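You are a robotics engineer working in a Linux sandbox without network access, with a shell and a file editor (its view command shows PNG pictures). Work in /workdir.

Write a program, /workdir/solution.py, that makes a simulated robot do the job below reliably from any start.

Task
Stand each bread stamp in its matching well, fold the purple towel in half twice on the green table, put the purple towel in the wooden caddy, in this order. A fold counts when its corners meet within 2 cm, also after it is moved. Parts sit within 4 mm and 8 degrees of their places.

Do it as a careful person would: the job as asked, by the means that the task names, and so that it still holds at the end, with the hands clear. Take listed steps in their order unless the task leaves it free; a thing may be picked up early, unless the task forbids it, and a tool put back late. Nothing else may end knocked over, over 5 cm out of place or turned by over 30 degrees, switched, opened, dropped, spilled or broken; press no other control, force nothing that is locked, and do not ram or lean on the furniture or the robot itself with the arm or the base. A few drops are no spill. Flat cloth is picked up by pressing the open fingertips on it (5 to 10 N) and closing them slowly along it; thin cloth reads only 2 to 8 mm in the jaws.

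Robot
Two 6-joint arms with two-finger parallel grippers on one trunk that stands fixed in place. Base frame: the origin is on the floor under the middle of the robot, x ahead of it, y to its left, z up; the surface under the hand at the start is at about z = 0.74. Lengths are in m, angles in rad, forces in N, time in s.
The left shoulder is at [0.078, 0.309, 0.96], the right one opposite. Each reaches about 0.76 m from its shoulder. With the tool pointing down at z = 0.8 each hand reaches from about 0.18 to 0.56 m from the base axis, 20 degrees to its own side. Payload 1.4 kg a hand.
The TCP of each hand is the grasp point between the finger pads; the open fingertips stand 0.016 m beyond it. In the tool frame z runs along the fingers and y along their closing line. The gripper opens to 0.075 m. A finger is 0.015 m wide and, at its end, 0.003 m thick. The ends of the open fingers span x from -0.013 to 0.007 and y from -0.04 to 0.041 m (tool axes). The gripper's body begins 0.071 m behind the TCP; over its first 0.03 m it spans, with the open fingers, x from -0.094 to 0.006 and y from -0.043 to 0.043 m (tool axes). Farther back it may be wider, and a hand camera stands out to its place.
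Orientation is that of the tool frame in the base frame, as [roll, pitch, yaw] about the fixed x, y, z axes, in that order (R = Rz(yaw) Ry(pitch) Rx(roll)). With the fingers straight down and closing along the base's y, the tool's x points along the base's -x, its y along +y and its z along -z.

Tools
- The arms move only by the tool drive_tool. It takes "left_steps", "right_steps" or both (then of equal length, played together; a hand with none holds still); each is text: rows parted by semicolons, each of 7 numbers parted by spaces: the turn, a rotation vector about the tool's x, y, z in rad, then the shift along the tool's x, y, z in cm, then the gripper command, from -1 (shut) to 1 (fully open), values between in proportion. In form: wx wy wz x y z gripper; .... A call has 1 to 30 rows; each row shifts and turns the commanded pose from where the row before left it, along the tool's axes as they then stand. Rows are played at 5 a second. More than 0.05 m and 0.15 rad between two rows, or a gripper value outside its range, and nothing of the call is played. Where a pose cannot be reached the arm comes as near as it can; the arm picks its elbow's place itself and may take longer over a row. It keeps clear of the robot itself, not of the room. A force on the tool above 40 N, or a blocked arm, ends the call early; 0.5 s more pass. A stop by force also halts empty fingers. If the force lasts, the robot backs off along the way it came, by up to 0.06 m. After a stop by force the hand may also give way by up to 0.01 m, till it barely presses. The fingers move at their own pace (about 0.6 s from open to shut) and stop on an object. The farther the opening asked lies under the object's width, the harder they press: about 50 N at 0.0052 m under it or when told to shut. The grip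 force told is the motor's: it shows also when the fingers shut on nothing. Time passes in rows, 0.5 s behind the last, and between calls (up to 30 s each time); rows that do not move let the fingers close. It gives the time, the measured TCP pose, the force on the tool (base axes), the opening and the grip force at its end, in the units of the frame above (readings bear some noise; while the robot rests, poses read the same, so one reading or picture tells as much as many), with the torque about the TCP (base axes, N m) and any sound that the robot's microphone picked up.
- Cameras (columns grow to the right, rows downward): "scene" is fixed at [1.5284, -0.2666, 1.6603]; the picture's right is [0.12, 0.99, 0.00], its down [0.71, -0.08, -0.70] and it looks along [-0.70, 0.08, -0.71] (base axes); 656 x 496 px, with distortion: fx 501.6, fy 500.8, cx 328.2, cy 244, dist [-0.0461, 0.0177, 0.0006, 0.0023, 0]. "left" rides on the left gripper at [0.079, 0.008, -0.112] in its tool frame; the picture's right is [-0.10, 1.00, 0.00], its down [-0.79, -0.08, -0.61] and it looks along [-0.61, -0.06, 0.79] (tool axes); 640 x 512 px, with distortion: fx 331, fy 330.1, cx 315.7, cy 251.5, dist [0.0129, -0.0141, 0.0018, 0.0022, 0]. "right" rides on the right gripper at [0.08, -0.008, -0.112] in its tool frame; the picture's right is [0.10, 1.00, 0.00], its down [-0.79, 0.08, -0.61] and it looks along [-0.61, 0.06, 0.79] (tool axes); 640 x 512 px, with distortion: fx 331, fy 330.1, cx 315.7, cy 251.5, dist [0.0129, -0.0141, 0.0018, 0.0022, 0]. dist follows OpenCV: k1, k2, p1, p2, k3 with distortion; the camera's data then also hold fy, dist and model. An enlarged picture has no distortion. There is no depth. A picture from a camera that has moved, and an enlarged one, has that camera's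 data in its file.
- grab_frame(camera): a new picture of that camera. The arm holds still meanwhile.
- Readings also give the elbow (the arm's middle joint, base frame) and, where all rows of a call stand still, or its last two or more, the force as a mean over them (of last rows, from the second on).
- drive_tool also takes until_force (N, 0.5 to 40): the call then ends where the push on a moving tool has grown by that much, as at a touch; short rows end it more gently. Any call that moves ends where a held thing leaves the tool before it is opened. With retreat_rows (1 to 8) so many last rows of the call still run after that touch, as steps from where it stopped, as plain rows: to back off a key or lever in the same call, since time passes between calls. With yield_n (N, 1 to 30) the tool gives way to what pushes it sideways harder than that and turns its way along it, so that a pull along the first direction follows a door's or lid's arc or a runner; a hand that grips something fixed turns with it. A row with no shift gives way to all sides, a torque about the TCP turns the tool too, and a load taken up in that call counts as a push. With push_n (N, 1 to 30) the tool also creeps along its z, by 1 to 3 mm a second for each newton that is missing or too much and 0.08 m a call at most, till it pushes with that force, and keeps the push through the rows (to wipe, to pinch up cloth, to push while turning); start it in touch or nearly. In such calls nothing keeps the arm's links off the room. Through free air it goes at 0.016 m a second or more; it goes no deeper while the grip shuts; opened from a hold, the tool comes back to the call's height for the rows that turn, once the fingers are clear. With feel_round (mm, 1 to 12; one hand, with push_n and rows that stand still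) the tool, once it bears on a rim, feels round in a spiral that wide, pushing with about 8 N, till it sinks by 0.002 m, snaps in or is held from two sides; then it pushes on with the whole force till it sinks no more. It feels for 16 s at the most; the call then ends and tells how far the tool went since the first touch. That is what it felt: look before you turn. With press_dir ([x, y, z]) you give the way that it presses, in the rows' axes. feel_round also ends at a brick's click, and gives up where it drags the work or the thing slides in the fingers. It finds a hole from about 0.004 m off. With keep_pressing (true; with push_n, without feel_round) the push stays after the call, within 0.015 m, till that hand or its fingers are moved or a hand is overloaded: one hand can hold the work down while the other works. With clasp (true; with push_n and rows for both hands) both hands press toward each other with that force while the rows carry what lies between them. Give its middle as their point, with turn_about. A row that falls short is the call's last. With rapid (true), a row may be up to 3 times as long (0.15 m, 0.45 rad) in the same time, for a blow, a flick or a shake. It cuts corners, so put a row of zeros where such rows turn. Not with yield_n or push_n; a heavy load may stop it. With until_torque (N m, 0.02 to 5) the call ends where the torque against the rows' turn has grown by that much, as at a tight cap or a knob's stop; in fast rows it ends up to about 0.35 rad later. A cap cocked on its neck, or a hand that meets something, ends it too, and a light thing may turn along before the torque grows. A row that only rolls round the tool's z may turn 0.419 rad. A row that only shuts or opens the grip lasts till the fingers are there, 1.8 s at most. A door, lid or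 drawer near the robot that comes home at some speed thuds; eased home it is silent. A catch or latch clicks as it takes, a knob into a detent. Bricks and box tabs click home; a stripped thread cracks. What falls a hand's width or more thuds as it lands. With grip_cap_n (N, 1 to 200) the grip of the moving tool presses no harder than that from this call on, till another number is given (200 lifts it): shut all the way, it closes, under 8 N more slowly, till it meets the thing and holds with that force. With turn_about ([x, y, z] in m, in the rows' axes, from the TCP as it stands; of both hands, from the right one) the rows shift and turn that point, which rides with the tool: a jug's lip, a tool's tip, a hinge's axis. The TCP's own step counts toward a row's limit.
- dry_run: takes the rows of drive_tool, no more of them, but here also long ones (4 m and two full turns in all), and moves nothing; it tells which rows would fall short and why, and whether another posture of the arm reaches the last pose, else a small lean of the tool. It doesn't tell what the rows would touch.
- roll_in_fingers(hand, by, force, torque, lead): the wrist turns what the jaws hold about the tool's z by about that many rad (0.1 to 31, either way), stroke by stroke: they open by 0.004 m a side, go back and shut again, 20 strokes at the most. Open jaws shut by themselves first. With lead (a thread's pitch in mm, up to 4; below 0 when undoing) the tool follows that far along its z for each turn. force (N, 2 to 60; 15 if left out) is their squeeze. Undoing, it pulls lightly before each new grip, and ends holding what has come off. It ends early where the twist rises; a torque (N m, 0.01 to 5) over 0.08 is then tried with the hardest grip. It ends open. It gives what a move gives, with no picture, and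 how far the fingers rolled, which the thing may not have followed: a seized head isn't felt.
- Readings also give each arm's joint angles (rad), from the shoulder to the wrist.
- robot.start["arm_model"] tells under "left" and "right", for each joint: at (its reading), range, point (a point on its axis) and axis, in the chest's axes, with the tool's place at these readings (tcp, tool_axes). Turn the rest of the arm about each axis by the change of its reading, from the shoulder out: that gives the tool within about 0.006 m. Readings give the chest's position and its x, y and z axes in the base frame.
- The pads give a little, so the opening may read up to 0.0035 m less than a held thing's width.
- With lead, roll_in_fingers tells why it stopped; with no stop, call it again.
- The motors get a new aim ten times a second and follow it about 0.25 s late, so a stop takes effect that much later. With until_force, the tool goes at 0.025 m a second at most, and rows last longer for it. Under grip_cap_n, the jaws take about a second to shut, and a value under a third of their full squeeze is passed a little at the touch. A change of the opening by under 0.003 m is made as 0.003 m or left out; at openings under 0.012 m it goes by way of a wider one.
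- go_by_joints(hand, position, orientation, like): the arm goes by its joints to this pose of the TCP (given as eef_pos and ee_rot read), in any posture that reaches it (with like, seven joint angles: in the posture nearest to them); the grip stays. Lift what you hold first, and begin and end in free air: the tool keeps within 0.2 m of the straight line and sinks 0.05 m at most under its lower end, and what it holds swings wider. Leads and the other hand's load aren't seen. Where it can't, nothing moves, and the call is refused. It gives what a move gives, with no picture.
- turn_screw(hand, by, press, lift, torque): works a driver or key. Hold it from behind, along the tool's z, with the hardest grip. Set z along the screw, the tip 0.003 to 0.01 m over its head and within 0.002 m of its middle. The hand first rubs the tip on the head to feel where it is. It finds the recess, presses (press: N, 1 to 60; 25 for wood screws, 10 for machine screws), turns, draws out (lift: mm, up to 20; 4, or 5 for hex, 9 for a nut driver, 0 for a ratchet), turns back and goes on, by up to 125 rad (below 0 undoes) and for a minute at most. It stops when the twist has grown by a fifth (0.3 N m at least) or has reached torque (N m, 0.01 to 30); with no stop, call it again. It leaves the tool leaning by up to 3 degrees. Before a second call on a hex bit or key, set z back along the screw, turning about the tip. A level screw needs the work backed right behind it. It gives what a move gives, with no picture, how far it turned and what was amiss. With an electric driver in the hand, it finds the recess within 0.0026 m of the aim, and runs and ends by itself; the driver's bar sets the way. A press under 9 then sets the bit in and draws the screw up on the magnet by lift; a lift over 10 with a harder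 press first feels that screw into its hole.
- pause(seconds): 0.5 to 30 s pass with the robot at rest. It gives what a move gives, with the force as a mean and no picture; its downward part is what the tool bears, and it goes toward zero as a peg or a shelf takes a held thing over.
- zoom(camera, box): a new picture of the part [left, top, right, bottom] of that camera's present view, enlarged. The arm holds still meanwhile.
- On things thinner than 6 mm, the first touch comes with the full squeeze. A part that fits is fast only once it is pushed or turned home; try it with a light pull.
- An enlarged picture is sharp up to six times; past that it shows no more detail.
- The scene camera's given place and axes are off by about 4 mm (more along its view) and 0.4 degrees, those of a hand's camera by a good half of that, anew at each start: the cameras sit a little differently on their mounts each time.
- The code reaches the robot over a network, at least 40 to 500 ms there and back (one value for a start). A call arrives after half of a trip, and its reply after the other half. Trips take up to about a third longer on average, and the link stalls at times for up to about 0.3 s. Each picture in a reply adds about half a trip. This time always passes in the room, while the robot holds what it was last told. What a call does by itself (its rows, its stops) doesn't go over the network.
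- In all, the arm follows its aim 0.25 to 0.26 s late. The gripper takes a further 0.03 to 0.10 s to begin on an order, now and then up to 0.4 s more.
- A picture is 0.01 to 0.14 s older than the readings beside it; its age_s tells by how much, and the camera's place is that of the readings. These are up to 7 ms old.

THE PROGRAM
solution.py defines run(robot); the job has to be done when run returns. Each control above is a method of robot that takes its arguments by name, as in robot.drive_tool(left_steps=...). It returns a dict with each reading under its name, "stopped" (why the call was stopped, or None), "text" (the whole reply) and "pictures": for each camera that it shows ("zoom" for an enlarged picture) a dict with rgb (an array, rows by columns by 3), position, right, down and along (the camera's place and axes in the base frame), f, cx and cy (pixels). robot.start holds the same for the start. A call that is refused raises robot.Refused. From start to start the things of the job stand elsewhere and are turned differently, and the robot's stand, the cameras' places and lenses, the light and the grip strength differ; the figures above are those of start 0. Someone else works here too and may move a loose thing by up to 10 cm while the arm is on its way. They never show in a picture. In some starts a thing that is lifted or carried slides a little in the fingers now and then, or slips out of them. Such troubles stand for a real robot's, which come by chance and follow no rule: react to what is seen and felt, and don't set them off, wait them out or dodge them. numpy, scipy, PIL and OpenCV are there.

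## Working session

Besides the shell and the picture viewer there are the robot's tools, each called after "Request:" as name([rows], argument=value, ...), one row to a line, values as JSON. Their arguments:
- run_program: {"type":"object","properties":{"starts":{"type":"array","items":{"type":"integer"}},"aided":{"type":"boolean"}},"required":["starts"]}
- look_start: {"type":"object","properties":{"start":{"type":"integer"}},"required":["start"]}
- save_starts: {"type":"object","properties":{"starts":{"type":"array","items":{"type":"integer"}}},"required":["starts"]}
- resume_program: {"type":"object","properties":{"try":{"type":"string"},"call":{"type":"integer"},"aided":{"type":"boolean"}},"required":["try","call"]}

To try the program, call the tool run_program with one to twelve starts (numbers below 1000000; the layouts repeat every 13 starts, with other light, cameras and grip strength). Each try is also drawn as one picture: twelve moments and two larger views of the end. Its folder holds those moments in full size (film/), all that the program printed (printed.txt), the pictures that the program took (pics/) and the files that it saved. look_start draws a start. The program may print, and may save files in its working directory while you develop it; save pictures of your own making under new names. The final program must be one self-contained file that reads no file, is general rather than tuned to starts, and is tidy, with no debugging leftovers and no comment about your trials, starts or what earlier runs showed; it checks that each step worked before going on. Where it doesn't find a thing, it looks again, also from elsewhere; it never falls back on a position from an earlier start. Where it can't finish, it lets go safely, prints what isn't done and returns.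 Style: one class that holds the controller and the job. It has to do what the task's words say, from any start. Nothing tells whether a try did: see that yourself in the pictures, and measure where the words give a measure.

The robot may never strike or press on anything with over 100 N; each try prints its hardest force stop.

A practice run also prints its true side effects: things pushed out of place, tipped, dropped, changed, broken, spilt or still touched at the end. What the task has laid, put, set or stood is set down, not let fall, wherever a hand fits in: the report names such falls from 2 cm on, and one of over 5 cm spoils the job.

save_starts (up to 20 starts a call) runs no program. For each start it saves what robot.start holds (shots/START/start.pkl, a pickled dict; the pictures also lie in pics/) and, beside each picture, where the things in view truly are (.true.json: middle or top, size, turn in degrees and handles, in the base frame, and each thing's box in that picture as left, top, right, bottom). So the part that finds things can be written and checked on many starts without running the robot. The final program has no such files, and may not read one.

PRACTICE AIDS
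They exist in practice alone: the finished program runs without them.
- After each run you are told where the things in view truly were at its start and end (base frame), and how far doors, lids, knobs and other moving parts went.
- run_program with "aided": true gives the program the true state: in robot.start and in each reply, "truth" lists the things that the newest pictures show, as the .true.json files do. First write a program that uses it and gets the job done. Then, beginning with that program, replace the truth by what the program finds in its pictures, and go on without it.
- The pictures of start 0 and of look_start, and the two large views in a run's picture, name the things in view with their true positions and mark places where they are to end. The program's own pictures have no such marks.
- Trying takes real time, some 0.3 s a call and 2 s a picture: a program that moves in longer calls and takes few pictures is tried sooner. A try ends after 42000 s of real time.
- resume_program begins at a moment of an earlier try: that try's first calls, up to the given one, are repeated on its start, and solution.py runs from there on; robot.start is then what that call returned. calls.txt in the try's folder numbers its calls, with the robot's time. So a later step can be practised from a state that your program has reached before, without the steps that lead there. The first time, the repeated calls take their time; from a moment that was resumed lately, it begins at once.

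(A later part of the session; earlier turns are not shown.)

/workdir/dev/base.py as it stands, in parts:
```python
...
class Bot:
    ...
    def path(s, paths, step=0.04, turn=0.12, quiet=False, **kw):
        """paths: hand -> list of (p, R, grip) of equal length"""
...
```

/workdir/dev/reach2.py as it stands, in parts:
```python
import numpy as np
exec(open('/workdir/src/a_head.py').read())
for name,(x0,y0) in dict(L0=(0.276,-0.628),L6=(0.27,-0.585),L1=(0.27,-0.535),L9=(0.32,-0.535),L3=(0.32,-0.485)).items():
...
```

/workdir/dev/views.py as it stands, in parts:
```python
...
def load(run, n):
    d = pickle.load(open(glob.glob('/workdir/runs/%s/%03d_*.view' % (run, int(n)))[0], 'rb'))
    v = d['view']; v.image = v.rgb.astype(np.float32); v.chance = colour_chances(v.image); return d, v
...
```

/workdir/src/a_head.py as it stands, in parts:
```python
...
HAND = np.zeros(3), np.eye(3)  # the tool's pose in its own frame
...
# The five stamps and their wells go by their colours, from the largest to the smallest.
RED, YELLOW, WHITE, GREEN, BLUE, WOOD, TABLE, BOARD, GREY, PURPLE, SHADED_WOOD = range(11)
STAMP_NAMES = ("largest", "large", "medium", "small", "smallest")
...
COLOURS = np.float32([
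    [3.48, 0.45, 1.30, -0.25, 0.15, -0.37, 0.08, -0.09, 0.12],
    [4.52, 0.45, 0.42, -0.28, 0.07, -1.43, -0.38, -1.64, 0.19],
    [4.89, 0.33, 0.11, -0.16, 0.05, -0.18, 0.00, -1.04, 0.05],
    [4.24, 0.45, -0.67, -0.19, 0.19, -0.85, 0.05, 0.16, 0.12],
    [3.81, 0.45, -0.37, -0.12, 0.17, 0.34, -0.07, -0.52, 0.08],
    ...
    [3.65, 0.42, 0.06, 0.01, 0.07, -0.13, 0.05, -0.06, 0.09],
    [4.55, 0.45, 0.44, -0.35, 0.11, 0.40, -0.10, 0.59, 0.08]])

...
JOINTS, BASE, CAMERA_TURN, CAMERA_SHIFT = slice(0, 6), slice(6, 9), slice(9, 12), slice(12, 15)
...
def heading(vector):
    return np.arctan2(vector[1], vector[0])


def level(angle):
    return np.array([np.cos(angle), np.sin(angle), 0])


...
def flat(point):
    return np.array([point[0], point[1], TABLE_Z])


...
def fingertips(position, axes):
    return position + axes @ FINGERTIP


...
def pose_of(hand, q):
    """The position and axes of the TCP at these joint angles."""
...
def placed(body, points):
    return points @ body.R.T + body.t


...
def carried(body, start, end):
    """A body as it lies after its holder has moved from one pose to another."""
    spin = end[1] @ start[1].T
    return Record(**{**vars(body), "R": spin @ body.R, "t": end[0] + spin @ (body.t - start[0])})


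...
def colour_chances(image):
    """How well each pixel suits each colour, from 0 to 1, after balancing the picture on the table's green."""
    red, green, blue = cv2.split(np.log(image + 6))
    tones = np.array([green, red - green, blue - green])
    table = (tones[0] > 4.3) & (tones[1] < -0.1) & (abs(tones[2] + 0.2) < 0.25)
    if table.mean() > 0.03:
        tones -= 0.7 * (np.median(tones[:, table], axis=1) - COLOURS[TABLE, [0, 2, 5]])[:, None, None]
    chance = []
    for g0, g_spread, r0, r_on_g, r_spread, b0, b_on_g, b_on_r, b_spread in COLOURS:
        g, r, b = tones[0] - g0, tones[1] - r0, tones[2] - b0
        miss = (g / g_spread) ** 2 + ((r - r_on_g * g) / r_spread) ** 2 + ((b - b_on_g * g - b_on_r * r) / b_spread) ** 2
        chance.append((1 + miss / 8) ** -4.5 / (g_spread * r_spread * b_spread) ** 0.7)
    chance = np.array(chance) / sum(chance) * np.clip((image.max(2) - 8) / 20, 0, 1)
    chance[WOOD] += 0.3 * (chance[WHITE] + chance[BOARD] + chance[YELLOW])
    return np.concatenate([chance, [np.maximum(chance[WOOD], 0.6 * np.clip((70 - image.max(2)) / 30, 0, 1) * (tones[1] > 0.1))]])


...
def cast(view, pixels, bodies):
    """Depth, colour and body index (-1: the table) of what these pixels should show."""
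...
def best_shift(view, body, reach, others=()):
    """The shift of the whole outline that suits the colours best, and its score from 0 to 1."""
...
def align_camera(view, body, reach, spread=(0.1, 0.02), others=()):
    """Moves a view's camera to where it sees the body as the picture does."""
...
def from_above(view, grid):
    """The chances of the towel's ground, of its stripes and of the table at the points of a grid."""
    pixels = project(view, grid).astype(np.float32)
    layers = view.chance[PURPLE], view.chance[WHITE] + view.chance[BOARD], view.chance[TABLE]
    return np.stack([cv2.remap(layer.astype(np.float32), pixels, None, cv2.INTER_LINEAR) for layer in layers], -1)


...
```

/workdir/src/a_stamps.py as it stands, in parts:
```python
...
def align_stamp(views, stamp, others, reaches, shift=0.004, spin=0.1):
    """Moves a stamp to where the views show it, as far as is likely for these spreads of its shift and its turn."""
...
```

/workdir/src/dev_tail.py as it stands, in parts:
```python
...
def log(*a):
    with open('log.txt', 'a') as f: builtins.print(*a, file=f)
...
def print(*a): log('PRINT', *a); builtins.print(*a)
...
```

View /workdir/v/a.png

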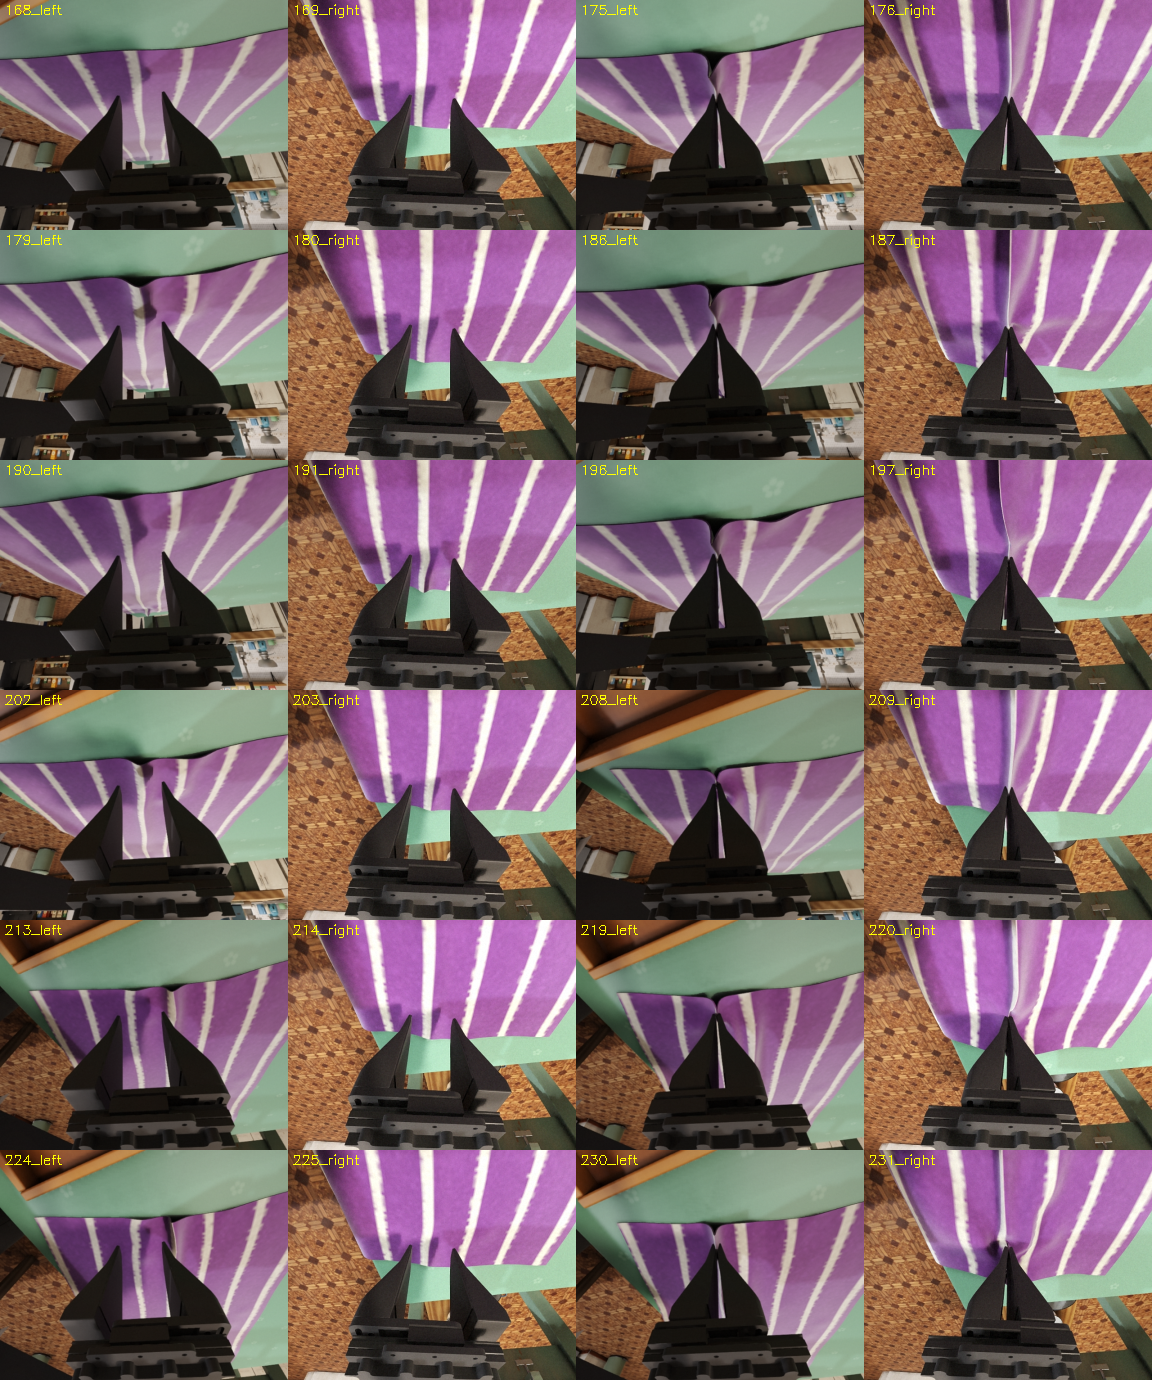

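```bash
cd /workdir; cat > dev/upchk.py <<'E'
import sys, re; args=sys.argv[1:]; sys.argv=['x']; sys.path.insert(0,'/workdir/dev')
from views import *
np.set_printoptions(precision=1, suppress=True, linewidth=170)
for a in args:
    r,*ns=a.split(',')
    for n in ns:
        d,v=load(r,n); f=sorted(glob.glob(f'/workdir/runs/{r}/*_state.pkl'))[0]; e=pickle.load(open(f,'rb'))['error'][v.hand]
        p,A=pose_of(v.hand,v.joints+e[JOINTS]); tip=fingertips(p+e[BASE],A); across=level(heading(A[:,1])); across*=np.sign(across[0])
        out=[]
        for at in (0.0,0.015,0.035):
            u,w=np.arange(-0.115,0.115,0.0005),np.arange(at-0.01,at+0.01,0.001)
            prof=from_above(v,flat(tip)+0.001*Z+w[:,None,None]*np.cross(Z,across)+u[:,None]*across)[...,1].mean(0)
            lab=np.cumsum(np.diff(np.r_[0,prof>0.35])==1)*(prof>0.35)
            out.append(1000*np.array([(u*prof)[lab==k].sum()/prof[lab==k].sum() for k in range(1,lab.max()+1) if (lab==k).sum()>6]))
        print(r[:3],n,v.hand[0],*out)
E
ls runs/137_start1007/*.view runs/129_start1/*.view | xargs -n1 basename | tr '\n' ' '; python dev/upchk.py 137_start1007,0,1 2>&1 | tail -1;  python dev/upchk.py 137_start1007,1,2 128_start1,10,11 $(for r in 129 130 131 132; do echo ${r}_start1,$(ls runs/${r}_start1/*_{left,right}.view | xargs -n1 basename | sort | tail -2 | cut -c1-3 | tr '\n' ',' | sed 's/,$//'); done)
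```

```text
001_scene.view 003_left.view 004_right.view 010_left.view 011_right.view 015_scene.view 001_left.view 002_right.view 004_scene.view 005_left.view 007_scene.view 008_left.view 010_scene.view 011_left.view 013_scene.view 014_left.view 016_scene.view 017_left.view 019_scene.view 020_left.view IndexError: list index out of range
137 1 l [-64.9  33.   84.5] [-113.5  -63.6   31.5   83.3] [-111.8   81.2]
137 2 r [-89.2 -39.6  25.8  73.8] [-113.5  -90.2  -39.6   26.3   73.5] [-112.5  -90.8  -38.9   26.4   72.8]
128 10 l [-91.8 -39.3  29.3  81.2] [-91.1 -38.1  29.7  80.3] [-90.3 -38.1  28.8  78.8]
128 11 r [-89.7 -39.9  27.3  75.6] [-90.1 -40.4  27.   74.8] [-90.5 -40.2  26.4  74. ]
129 010 l [-89.6 -38.3  30.7  80.9] [-88.3 -36.   29.9  79.7] [-87.4 -38.5  79.8]
129 011 r [-85.2 -37.5  18.7  54.6 104.2] [-87.3 -39.7  14.2  55.3 103.7] [-89.  -41.8  -3.1  15.7  56.9 104. ]
130 010 l [-91.1 -38.4  30.4  82.3] [-90.2 -37.7  31.2  81.8] [-89.5 -38.   31.3  80.5]
130 011 r [-87.5 -37.8  27.9  76. ] [-87.9 -38.1  28.1  75.7] [-88.1 -38.1  27.9  74.9]
131 010 l [-90.8 -38.4  30.4  81.6] [-89.2 -38.2  81.5] [-88.3  86.1]
131 011 r [-88.  -38.4  28.8  76.8] [-88.  -38.1  29.5  76.8] [-87.8 -37.4  28.8  76.1]
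132 016 l [-92.8 -40.6  32.9  84. ] [-92.1 -39.3  30.5  82. ] [-91.6 -41.1  28.7  79.3]
132 017 r [-87.  -36.8  29.3  77.9] [-88.8 -37.8  30.   78.1] [-90.4 -39.4  30.3  78. ]
```

```bash
cd /workdir; cat > dev/c1.py <<'E'
import sys; sys.argv=['x']; sys.path.insert(0,'/workdir/dev')
from views import *
import re
from multiprocessing import Pool
def tones_of(image):
    red, green, blue = cv2.split(np.log(image + 6)); tones = np.array([green, red - green, blue - green])
    table = (tones[0] > 4.3) & (tones[1] < -0.1) & (abs(tones[2] + 0.2) < 0.25)
    if table.mean() > 0.03: tones -= 0.7 * (np.median(tones[:, table], axis=1) - COLOURS[TABLE, [0, 2, 5]])[:, None, None]
    return tones
def one(job):
    r,n=job
    try: d,v=load(r,n)
    except Exception: return None
    if d['held'] is not None or not d['stamps'] or not hasattr(v,'hand'): return None
    # the stamp nearest the tool
    st=min(d['stamps'].values(),key=lambda s:np.linalg.norm(placed(s,0.05*Z)-d['pose'][0]))
    others=[d['caddy'],d['board']]+[s for s in d['stamps'].values() if s is not st]
    st.t=st.t+v.R[:,:2]@best_shift(v,st,20,others)[0]/v.K[0,0]*np.linalg.norm(st.t-v.t)
    f=align_stamp([v],st,others,(6,4,2),0.002,[0.01,0.01,0.05])
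    if f.share<0.28: return None
    px=np.stack(np.meshgrid(np.arange(160,480,2.),np.arange(0,250,2.)),-1)
    _,col,own=cast(v,px.reshape(-1,2),[st,*others]); col=col.reshape(px.shape[:2]); own=own.reshape(px.shape[:2])
    T=tones_of(v.image)[:,0:250:2,160:480:2]; out={}
    k=np.ones((3,3),np.uint8)
    out['wood']=T[:,cv2.erode(np.uint8((own==0)&(col==WOOD)),k)>0].T
    out['band']=T[:,cv2.erode(np.uint8((own==0)&(col==st.kind)),k)>0].T
    ring=(cv2.dilate(np.uint8(own==0),np.ones((11,11),np.uint8))>0)&(cv2.erode(np.uint8(col==TABLE),np.ones((5,5),np.uint8))>0); ring[95:]=False
    out['table']=T[:,ring].T
    return r,n,st.kind,f.share,out
if __name__=='__main__':
    jobs=[]
    for L in glob.glob('/workdir/runs/*/log.txt'):
        jobs+=[(L.split('/')[-2],n) for n in re.findall(r'note #(\d+) seen ',open(L).read())]
    res=[x for x in Pool(4).map(one,jobs) if x]; pickle.dump(res,open('/workdir/dev/c1.pkl','wb')); print(len(jobs),len(res),len({x[0].split('start')[1] for x in res}))
E
nproc; time python dev/c1.py; python - <<'E'
import pickle, numpy as np, cv2
res=pickle.load(open('/workdir/dev/c1.pkl','rb')); np.set_printoptions(precision=2,suppress=True)
for name in ('wood','table'):
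    W=np.vstack([x[4][name][::max(1,len(x[4][name])//200)] for x in res]); print(name,len(W))
    for lo in np.arange(2.6,5.6,0.3):
        w=W[(W[:,0]>lo)&(W[:,0]<=lo+0.3)]
        if len(w)>10: print(round(lo+0.15,2),len(w),'r',np.percentile(w[:,1],[5,25,50,75,95]),'b',np.percentile(w[:,2],[5,25,50,75,95]))
for k in range(5):
    W=np.vstack([x[4]['band'] for x in res if x[2]==k]); print(k,len(W),*[np.percentile(W[:,i],[5,50,95]) for i in range(3)])
E
```

```text
2
79 75 9
wood 13738
3.05 36 r [-0.16  0.05  0.17  0.29  0.41] b [-0.94 -0.76 -0.68 -0.57 -0.39]
3.35 149 r [-0.19  0.09  0.18  0.39  0.67] b [-0.89 -0.65 -0.61 -0.56 -0.34]
3.65 663 r [0.12 0.26 0.39 0.59 0.7 ] b [-0.9  -0.77 -0.68 -0.63 -0.57]
3.95 1423 r [0.33 0.45 0.54 0.6  0.67] b [-0.92 -0.82 -0.75 -0.7  -0.6 ]
4.25 1909 r [0.35 0.45 0.51 0.56 0.62] b [-0.94 -0.88 -0.8  -0.72 -0.61]
4.55 3394 r [0.32 0.4  0.45 0.49 0.54] b [-0.92 -0.84 -0.79 -0.71 -0.58]
4.85 3799 r [0.23 0.31 0.34 0.38 0.45] b [-0.89 -0.81 -0.73 -0.64 -0.48]
5.15 2356 r [0.14 0.2  0.23 0.26 0.31] b [-0.72 -0.63 -0.56 -0.46 -0.26]
table 14982
3.05 90 r [-0.23 -0.19 -0.15 -0.12 -0.08] b [-0.41 -0.34 -0.3  -0.28 -0.26]
3.35 349 r [-0.27 -0.2  -0.16 -0.13 -0.06] b [-0.42 -0.34 -0.3  -0.27 -0.23]
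3.65 437 r [-0.35 -0.27 -0.22 -0.19 -0.12] b [-0.38 -0.31 -0.29 -0.27 -0.23]
3.95 939 r [-0.39 -0.34 -0.28 -0.25 -0.14] b [-0.34 -0.31 -0.29 -0.26 -0.23]
4.25 1129 r [-0.43 -0.39 -0.34 -0.3  -0.16] b [-0.35 -0.32 -0.27 -0.24 -0.2 ]
4.55 1706 r [-0.41 -0.37 -0.32 -0.27 -0.14] b [-0.33 -0.31 -0.26 -0.23 -0.2 ]
4.85 4883 r [-0.33 -0.3  -0.27 -0.21 -0.11] b [-0.31 -0.29 -0.26 -0.23 -0.2 ]
5.15 5439 r [-0.29 -0.27 -0.24 -0.21 -0.14] b [-0.27 -0.24 -0.22 -0.2  -0.18]
0 573 [3.17 3.76 4.08] [1.05 1.23 1.31] [-0.6  -0.51 -0.38]
1 348 [4.42 4.99 5.15] [0.26 0.29 0.53] [-1.5  -1.42 -1.13]
2 793 [4.89 5.32 5.45] [-0.01  0.07  0.11] [-0.17 -0.08 -0.02]
3 1139 [3.96 4.68 5.04] [-0.92 -0.69 -0.27] [-0.96 -0.8  -0.45]
4 176 [3.5  3.72 4.06] [-0.58 -0.13  0.13] [-0.05  0.12  0.41]
real	0m7.682s
user	0m13.353s
sys	0m1.345s
```

```bash
cd /workdir; cat > dev/c2.py <<'E'
import sys; tag=sys.argv[1]; sys.argv=['x']; sys.path.insert(0,'/workdir/dev')
from views import *
import re
from multiprocessing import Pool
def one(job):
    what,r,n=job
    try: d,v=load(r,n)
    except Exception: return None
    if not hasattr(v,'hand'): return None
    if what=='seen':
        st=min(d['stamps'].values(),key=lambda s:np.linalg.norm(placed(s,0.05*Z)-d['pose'][0]))
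        others=[d['caddy'],d['board']]+[s for s in d['stamps'].values() if s is not st]
        st.t=st.t+v.R[:,:2]@best_shift(v,st,20,others)[0]/v.K[0,0]*np.linalg.norm(st.t-v.t)
        f=align_stamp([v],st,others,(6,4,2),0.002,[0.01,0.01,0.05]); return job,f.share,f.count,st.t
    if what=='held':
        if d['held'] is None: return None
        st=carried(d['held'],HAND,d['pose']); others=[d['caddy'],d['board']]+[s for k,s in d['stamps'].items() if k!=st.kind]
        f=align_stamp([v],st,others,(10,5,3,2),0.002,0.1); return job,f.share,f.count,st.t
    if what=='caddy':
        others=[s for k,s in d['stamps'].items() if d['held'] is None or k!=d['held'].kind]+([carried(d['held'],HAND,d['pose'])] if d['held'] else [])
        f=align_camera(v,d['caddy'],12,(0.015,0.003),others); return job,f.share,f.count,v.t
if __name__=='__main__':
    jobs=[]
    for L in sorted(glob.glob('/workdir/runs/*/log.txt')):
        if int(L.split('/')[-2][:3])>135: continue
        jobs+=[(w,L.split('/')[-2],n) for n,w in re.findall(r'note #(\d+) (seen|held|caddy) ',open(L).read())]
    res={x[0]:x[1:] for x in Pool(2).map(one,jobs) if x}; pickle.dump(res,open(f'/workdir/dev/c2_{tag}.pkl','wb'))
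    old=pickle.load(open('/workdir/dev/c2_old.pkl','rb')); np.set_printoptions(precision=2,suppress=True)
    for w in ('seen','held','caddy'):
        K=[k for k in res if k[0]==w]
        print(w,len(K),'old',np.percentile([old[k][0] for k in K],[0,2,5,10,25,50]),'new',np.percentile([res[k][0] for k in K],[0,2,5,10,25,50]),'moved mm',np.percentile([1000*np.linalg.norm(res[k][2]-old[k][2]) for k in K],[50,90,100]))
        print('   lowest',[(k[1][:3]+k[1][9:],k[2],round(float(old[k][0]),2),round(float(res[k][0]),2),int(res[k][1])) for k in sorted(K,key=lambda k:res[k][0])[:7]])
E
time python dev/c2.py old | grep -v lowest
python - <<'E'
s=open('/workdir/src/a_head.py').read()
s=s.replace("GREY, PURPLE, SHADED_WOOD = range(11)","GREY, PURPLE, SHADED_WOOD, SHADED_TABLE = range(12)")
s=s.replace("""    [4.55, 0.45, 0.44, -0.35, 0.11, 0.40, -0.10, 0.59, 0.08]])""","""    [4.55, 0.45, 0.44, -0.35, 0.11, 0.40, -0.10, 0.59, 0.08],
    [3.60, 0.35, 0.36, 0.35, 0.16, -0.68, -0.08, 0.00, 0.10],
    [3.60, 0.40, -0.21, -0.16, 0.07, -0.30, 0.00, 0.00, 0.05]])""")
s=s.replace("""    chance[WOOD] += 0.3 * (chance[WHITE] + chance[BOARD] + chance[YELLOW])
    return np.concatenate([chance, [np.maximum(chance[WOOD], 0.6 * np.clip((70 - image.max(2)) / 30, 0, 1) * (tones[1] > 0.1))]])
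""","""    chance[TABLE] += chance[SHADED_TABLE]
    chance[WOOD] += chance[SHADED_WOOD] + 0.3 * (chance[WHITE] + chance[BOARD] + chance[YELLOW])
    chance[SHADED_WOOD] = np.maximum(chance[WOOD], 0.6 * np.clip((70 - image.max(2)) / 30, 0, 1) * (tones[1] > 0.1))
    return chance
""")
open('/workdir/src/a_head.py','w').write(s)
E
python dev/c2.py new
```

```text
seen 79 old [0.26 0.27 0.29 0.32 0.65 0.81] new [0.26 0.27 0.29 0.32 0.65 0.81] moved mm [0. 0. 0.]
held 108 old [0.   0.   0.13 0.3  0.53 0.61] new [0.   0.   0.13 0.3  0.53 0.61] moved mm [0. 0. 0.]
caddy 130 old [0.43 0.58 0.6  0.61 0.66 0.74] new [0.43 0.58 0.6  0.61 0.66 0.74] moved mm [0. 0. 0.]
seen 79 old [0.26 0.27 0.29 0.32 0.65 0.81] new [0.42 0.47 0.52 0.57 0.71 0.84] moved mm [0.09 2.15 2.72]
   lowest [('0745', '14', 0.48, 0.42, 11), ('0745', '20', 0.44, 0.46, 11), ('1351005', '25', 0.45, 0.47, 43), ('1351005', '69', 0.46, 0.5, 49), ('0745', '26', 0.5, 0.52, 11), ('1351003', '210', 0.33, 0.54, 51), ('1351003', '204', 0.29, 0.54, 53)]
held 108 old [0.   0.   0.13 0.3  0.53 0.61] new [0.   0.04 0.26 0.31 0.56 0.64] moved mm [0.2  1.66 9.44]
   lowest [('07310', '87', 0.0, 0.0, 0), ('07310', '88', 0.0, 0.0, 0), ('07310', '89', 0.0, 0.0, 0), ('1351003', '126', 0.13, 0.25, 25), ('1351003', '127', 0.14, 0.25, 25), ('1351003', '178', 0.02, 0.25, 20), ('0755', '42', 0.27, 0.28, 49)]
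caddy 130 old [0.43 0.58 0.6  0.61 0.66 0.74] new [0.55 0.57 0.6  0.65 0.67 0.77] moved mm [ 0.21  0.6  12.15]
   lowest [('11613', '197', 0.56, 0.55, 374), ('0755', '84', 0.57, 0.56, 346), ('0755', '64', 0.59, 0.57, 364), ('11613', '99', 0.43, 0.57, 391), ('1171004', '102', 0.59, 0.59, 384), ('1171004', '186', 0.61, 0.6, 386), ('1351007', '131', 0.61, 0.6, 413)]
real	0m25.335s
user	0m45.962s
sys	0m3.239s
```

```bash
cd /workdir; wc -l src/*.py | tail -100 | grep -v ' src/e'; cat src/build.sh; cat src/release.py
```

```text
    47 src/a_clear.py
   539 src/a_head.py
    97 src/a_stamps.py
   217 src/b_job.py
   105 src/c_a_stamps.py
   241 src/c_b_stamps.py
   376 src/c_towel.py
   136 src/dev_tail.py
    10 src/release.py
     0 src/x_cloth.py
  1854 total
#!/bin/sh
# build.sh experiment.py
cd /workdir/src; cat a_head.py a_stamps.py a_clear.py b_job.py $(ls c_*.py 2>/dev/null) dev_tail.py x_cloth.py "$1" > ../solution.py; python -c "import ast;ast.parse(open('../solution.py').read())"
"""Builds the final solution.py: the sources without the development lines."""
import re, ast, glob, os
os.chdir('/workdir/src')
text = ''.join(open(f).read() for f in ['a_head.py', 'a_stamps.py', 'a_clear.py', 'b_job.py'] + sorted(glob.glob('c_*.py')))
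lines = [l for l in text.split('\n') if not re.match(r'\s*self\.(note|show|raw|peek)\(|\s*self\.fit_log', l)]
text = '\n'.join(lines).rstrip('\n') + '\n\n\ndef run(robot):\n    Job(robot).run()\n'
ast.parse(text)
assert not re.search(r"\bP\[|\.note\(|\.raw\(|\.show\(|log\(\'", text)
open('../solution.py', 'w').write(text)
print(len(text.split('\n')), 'lines')
```

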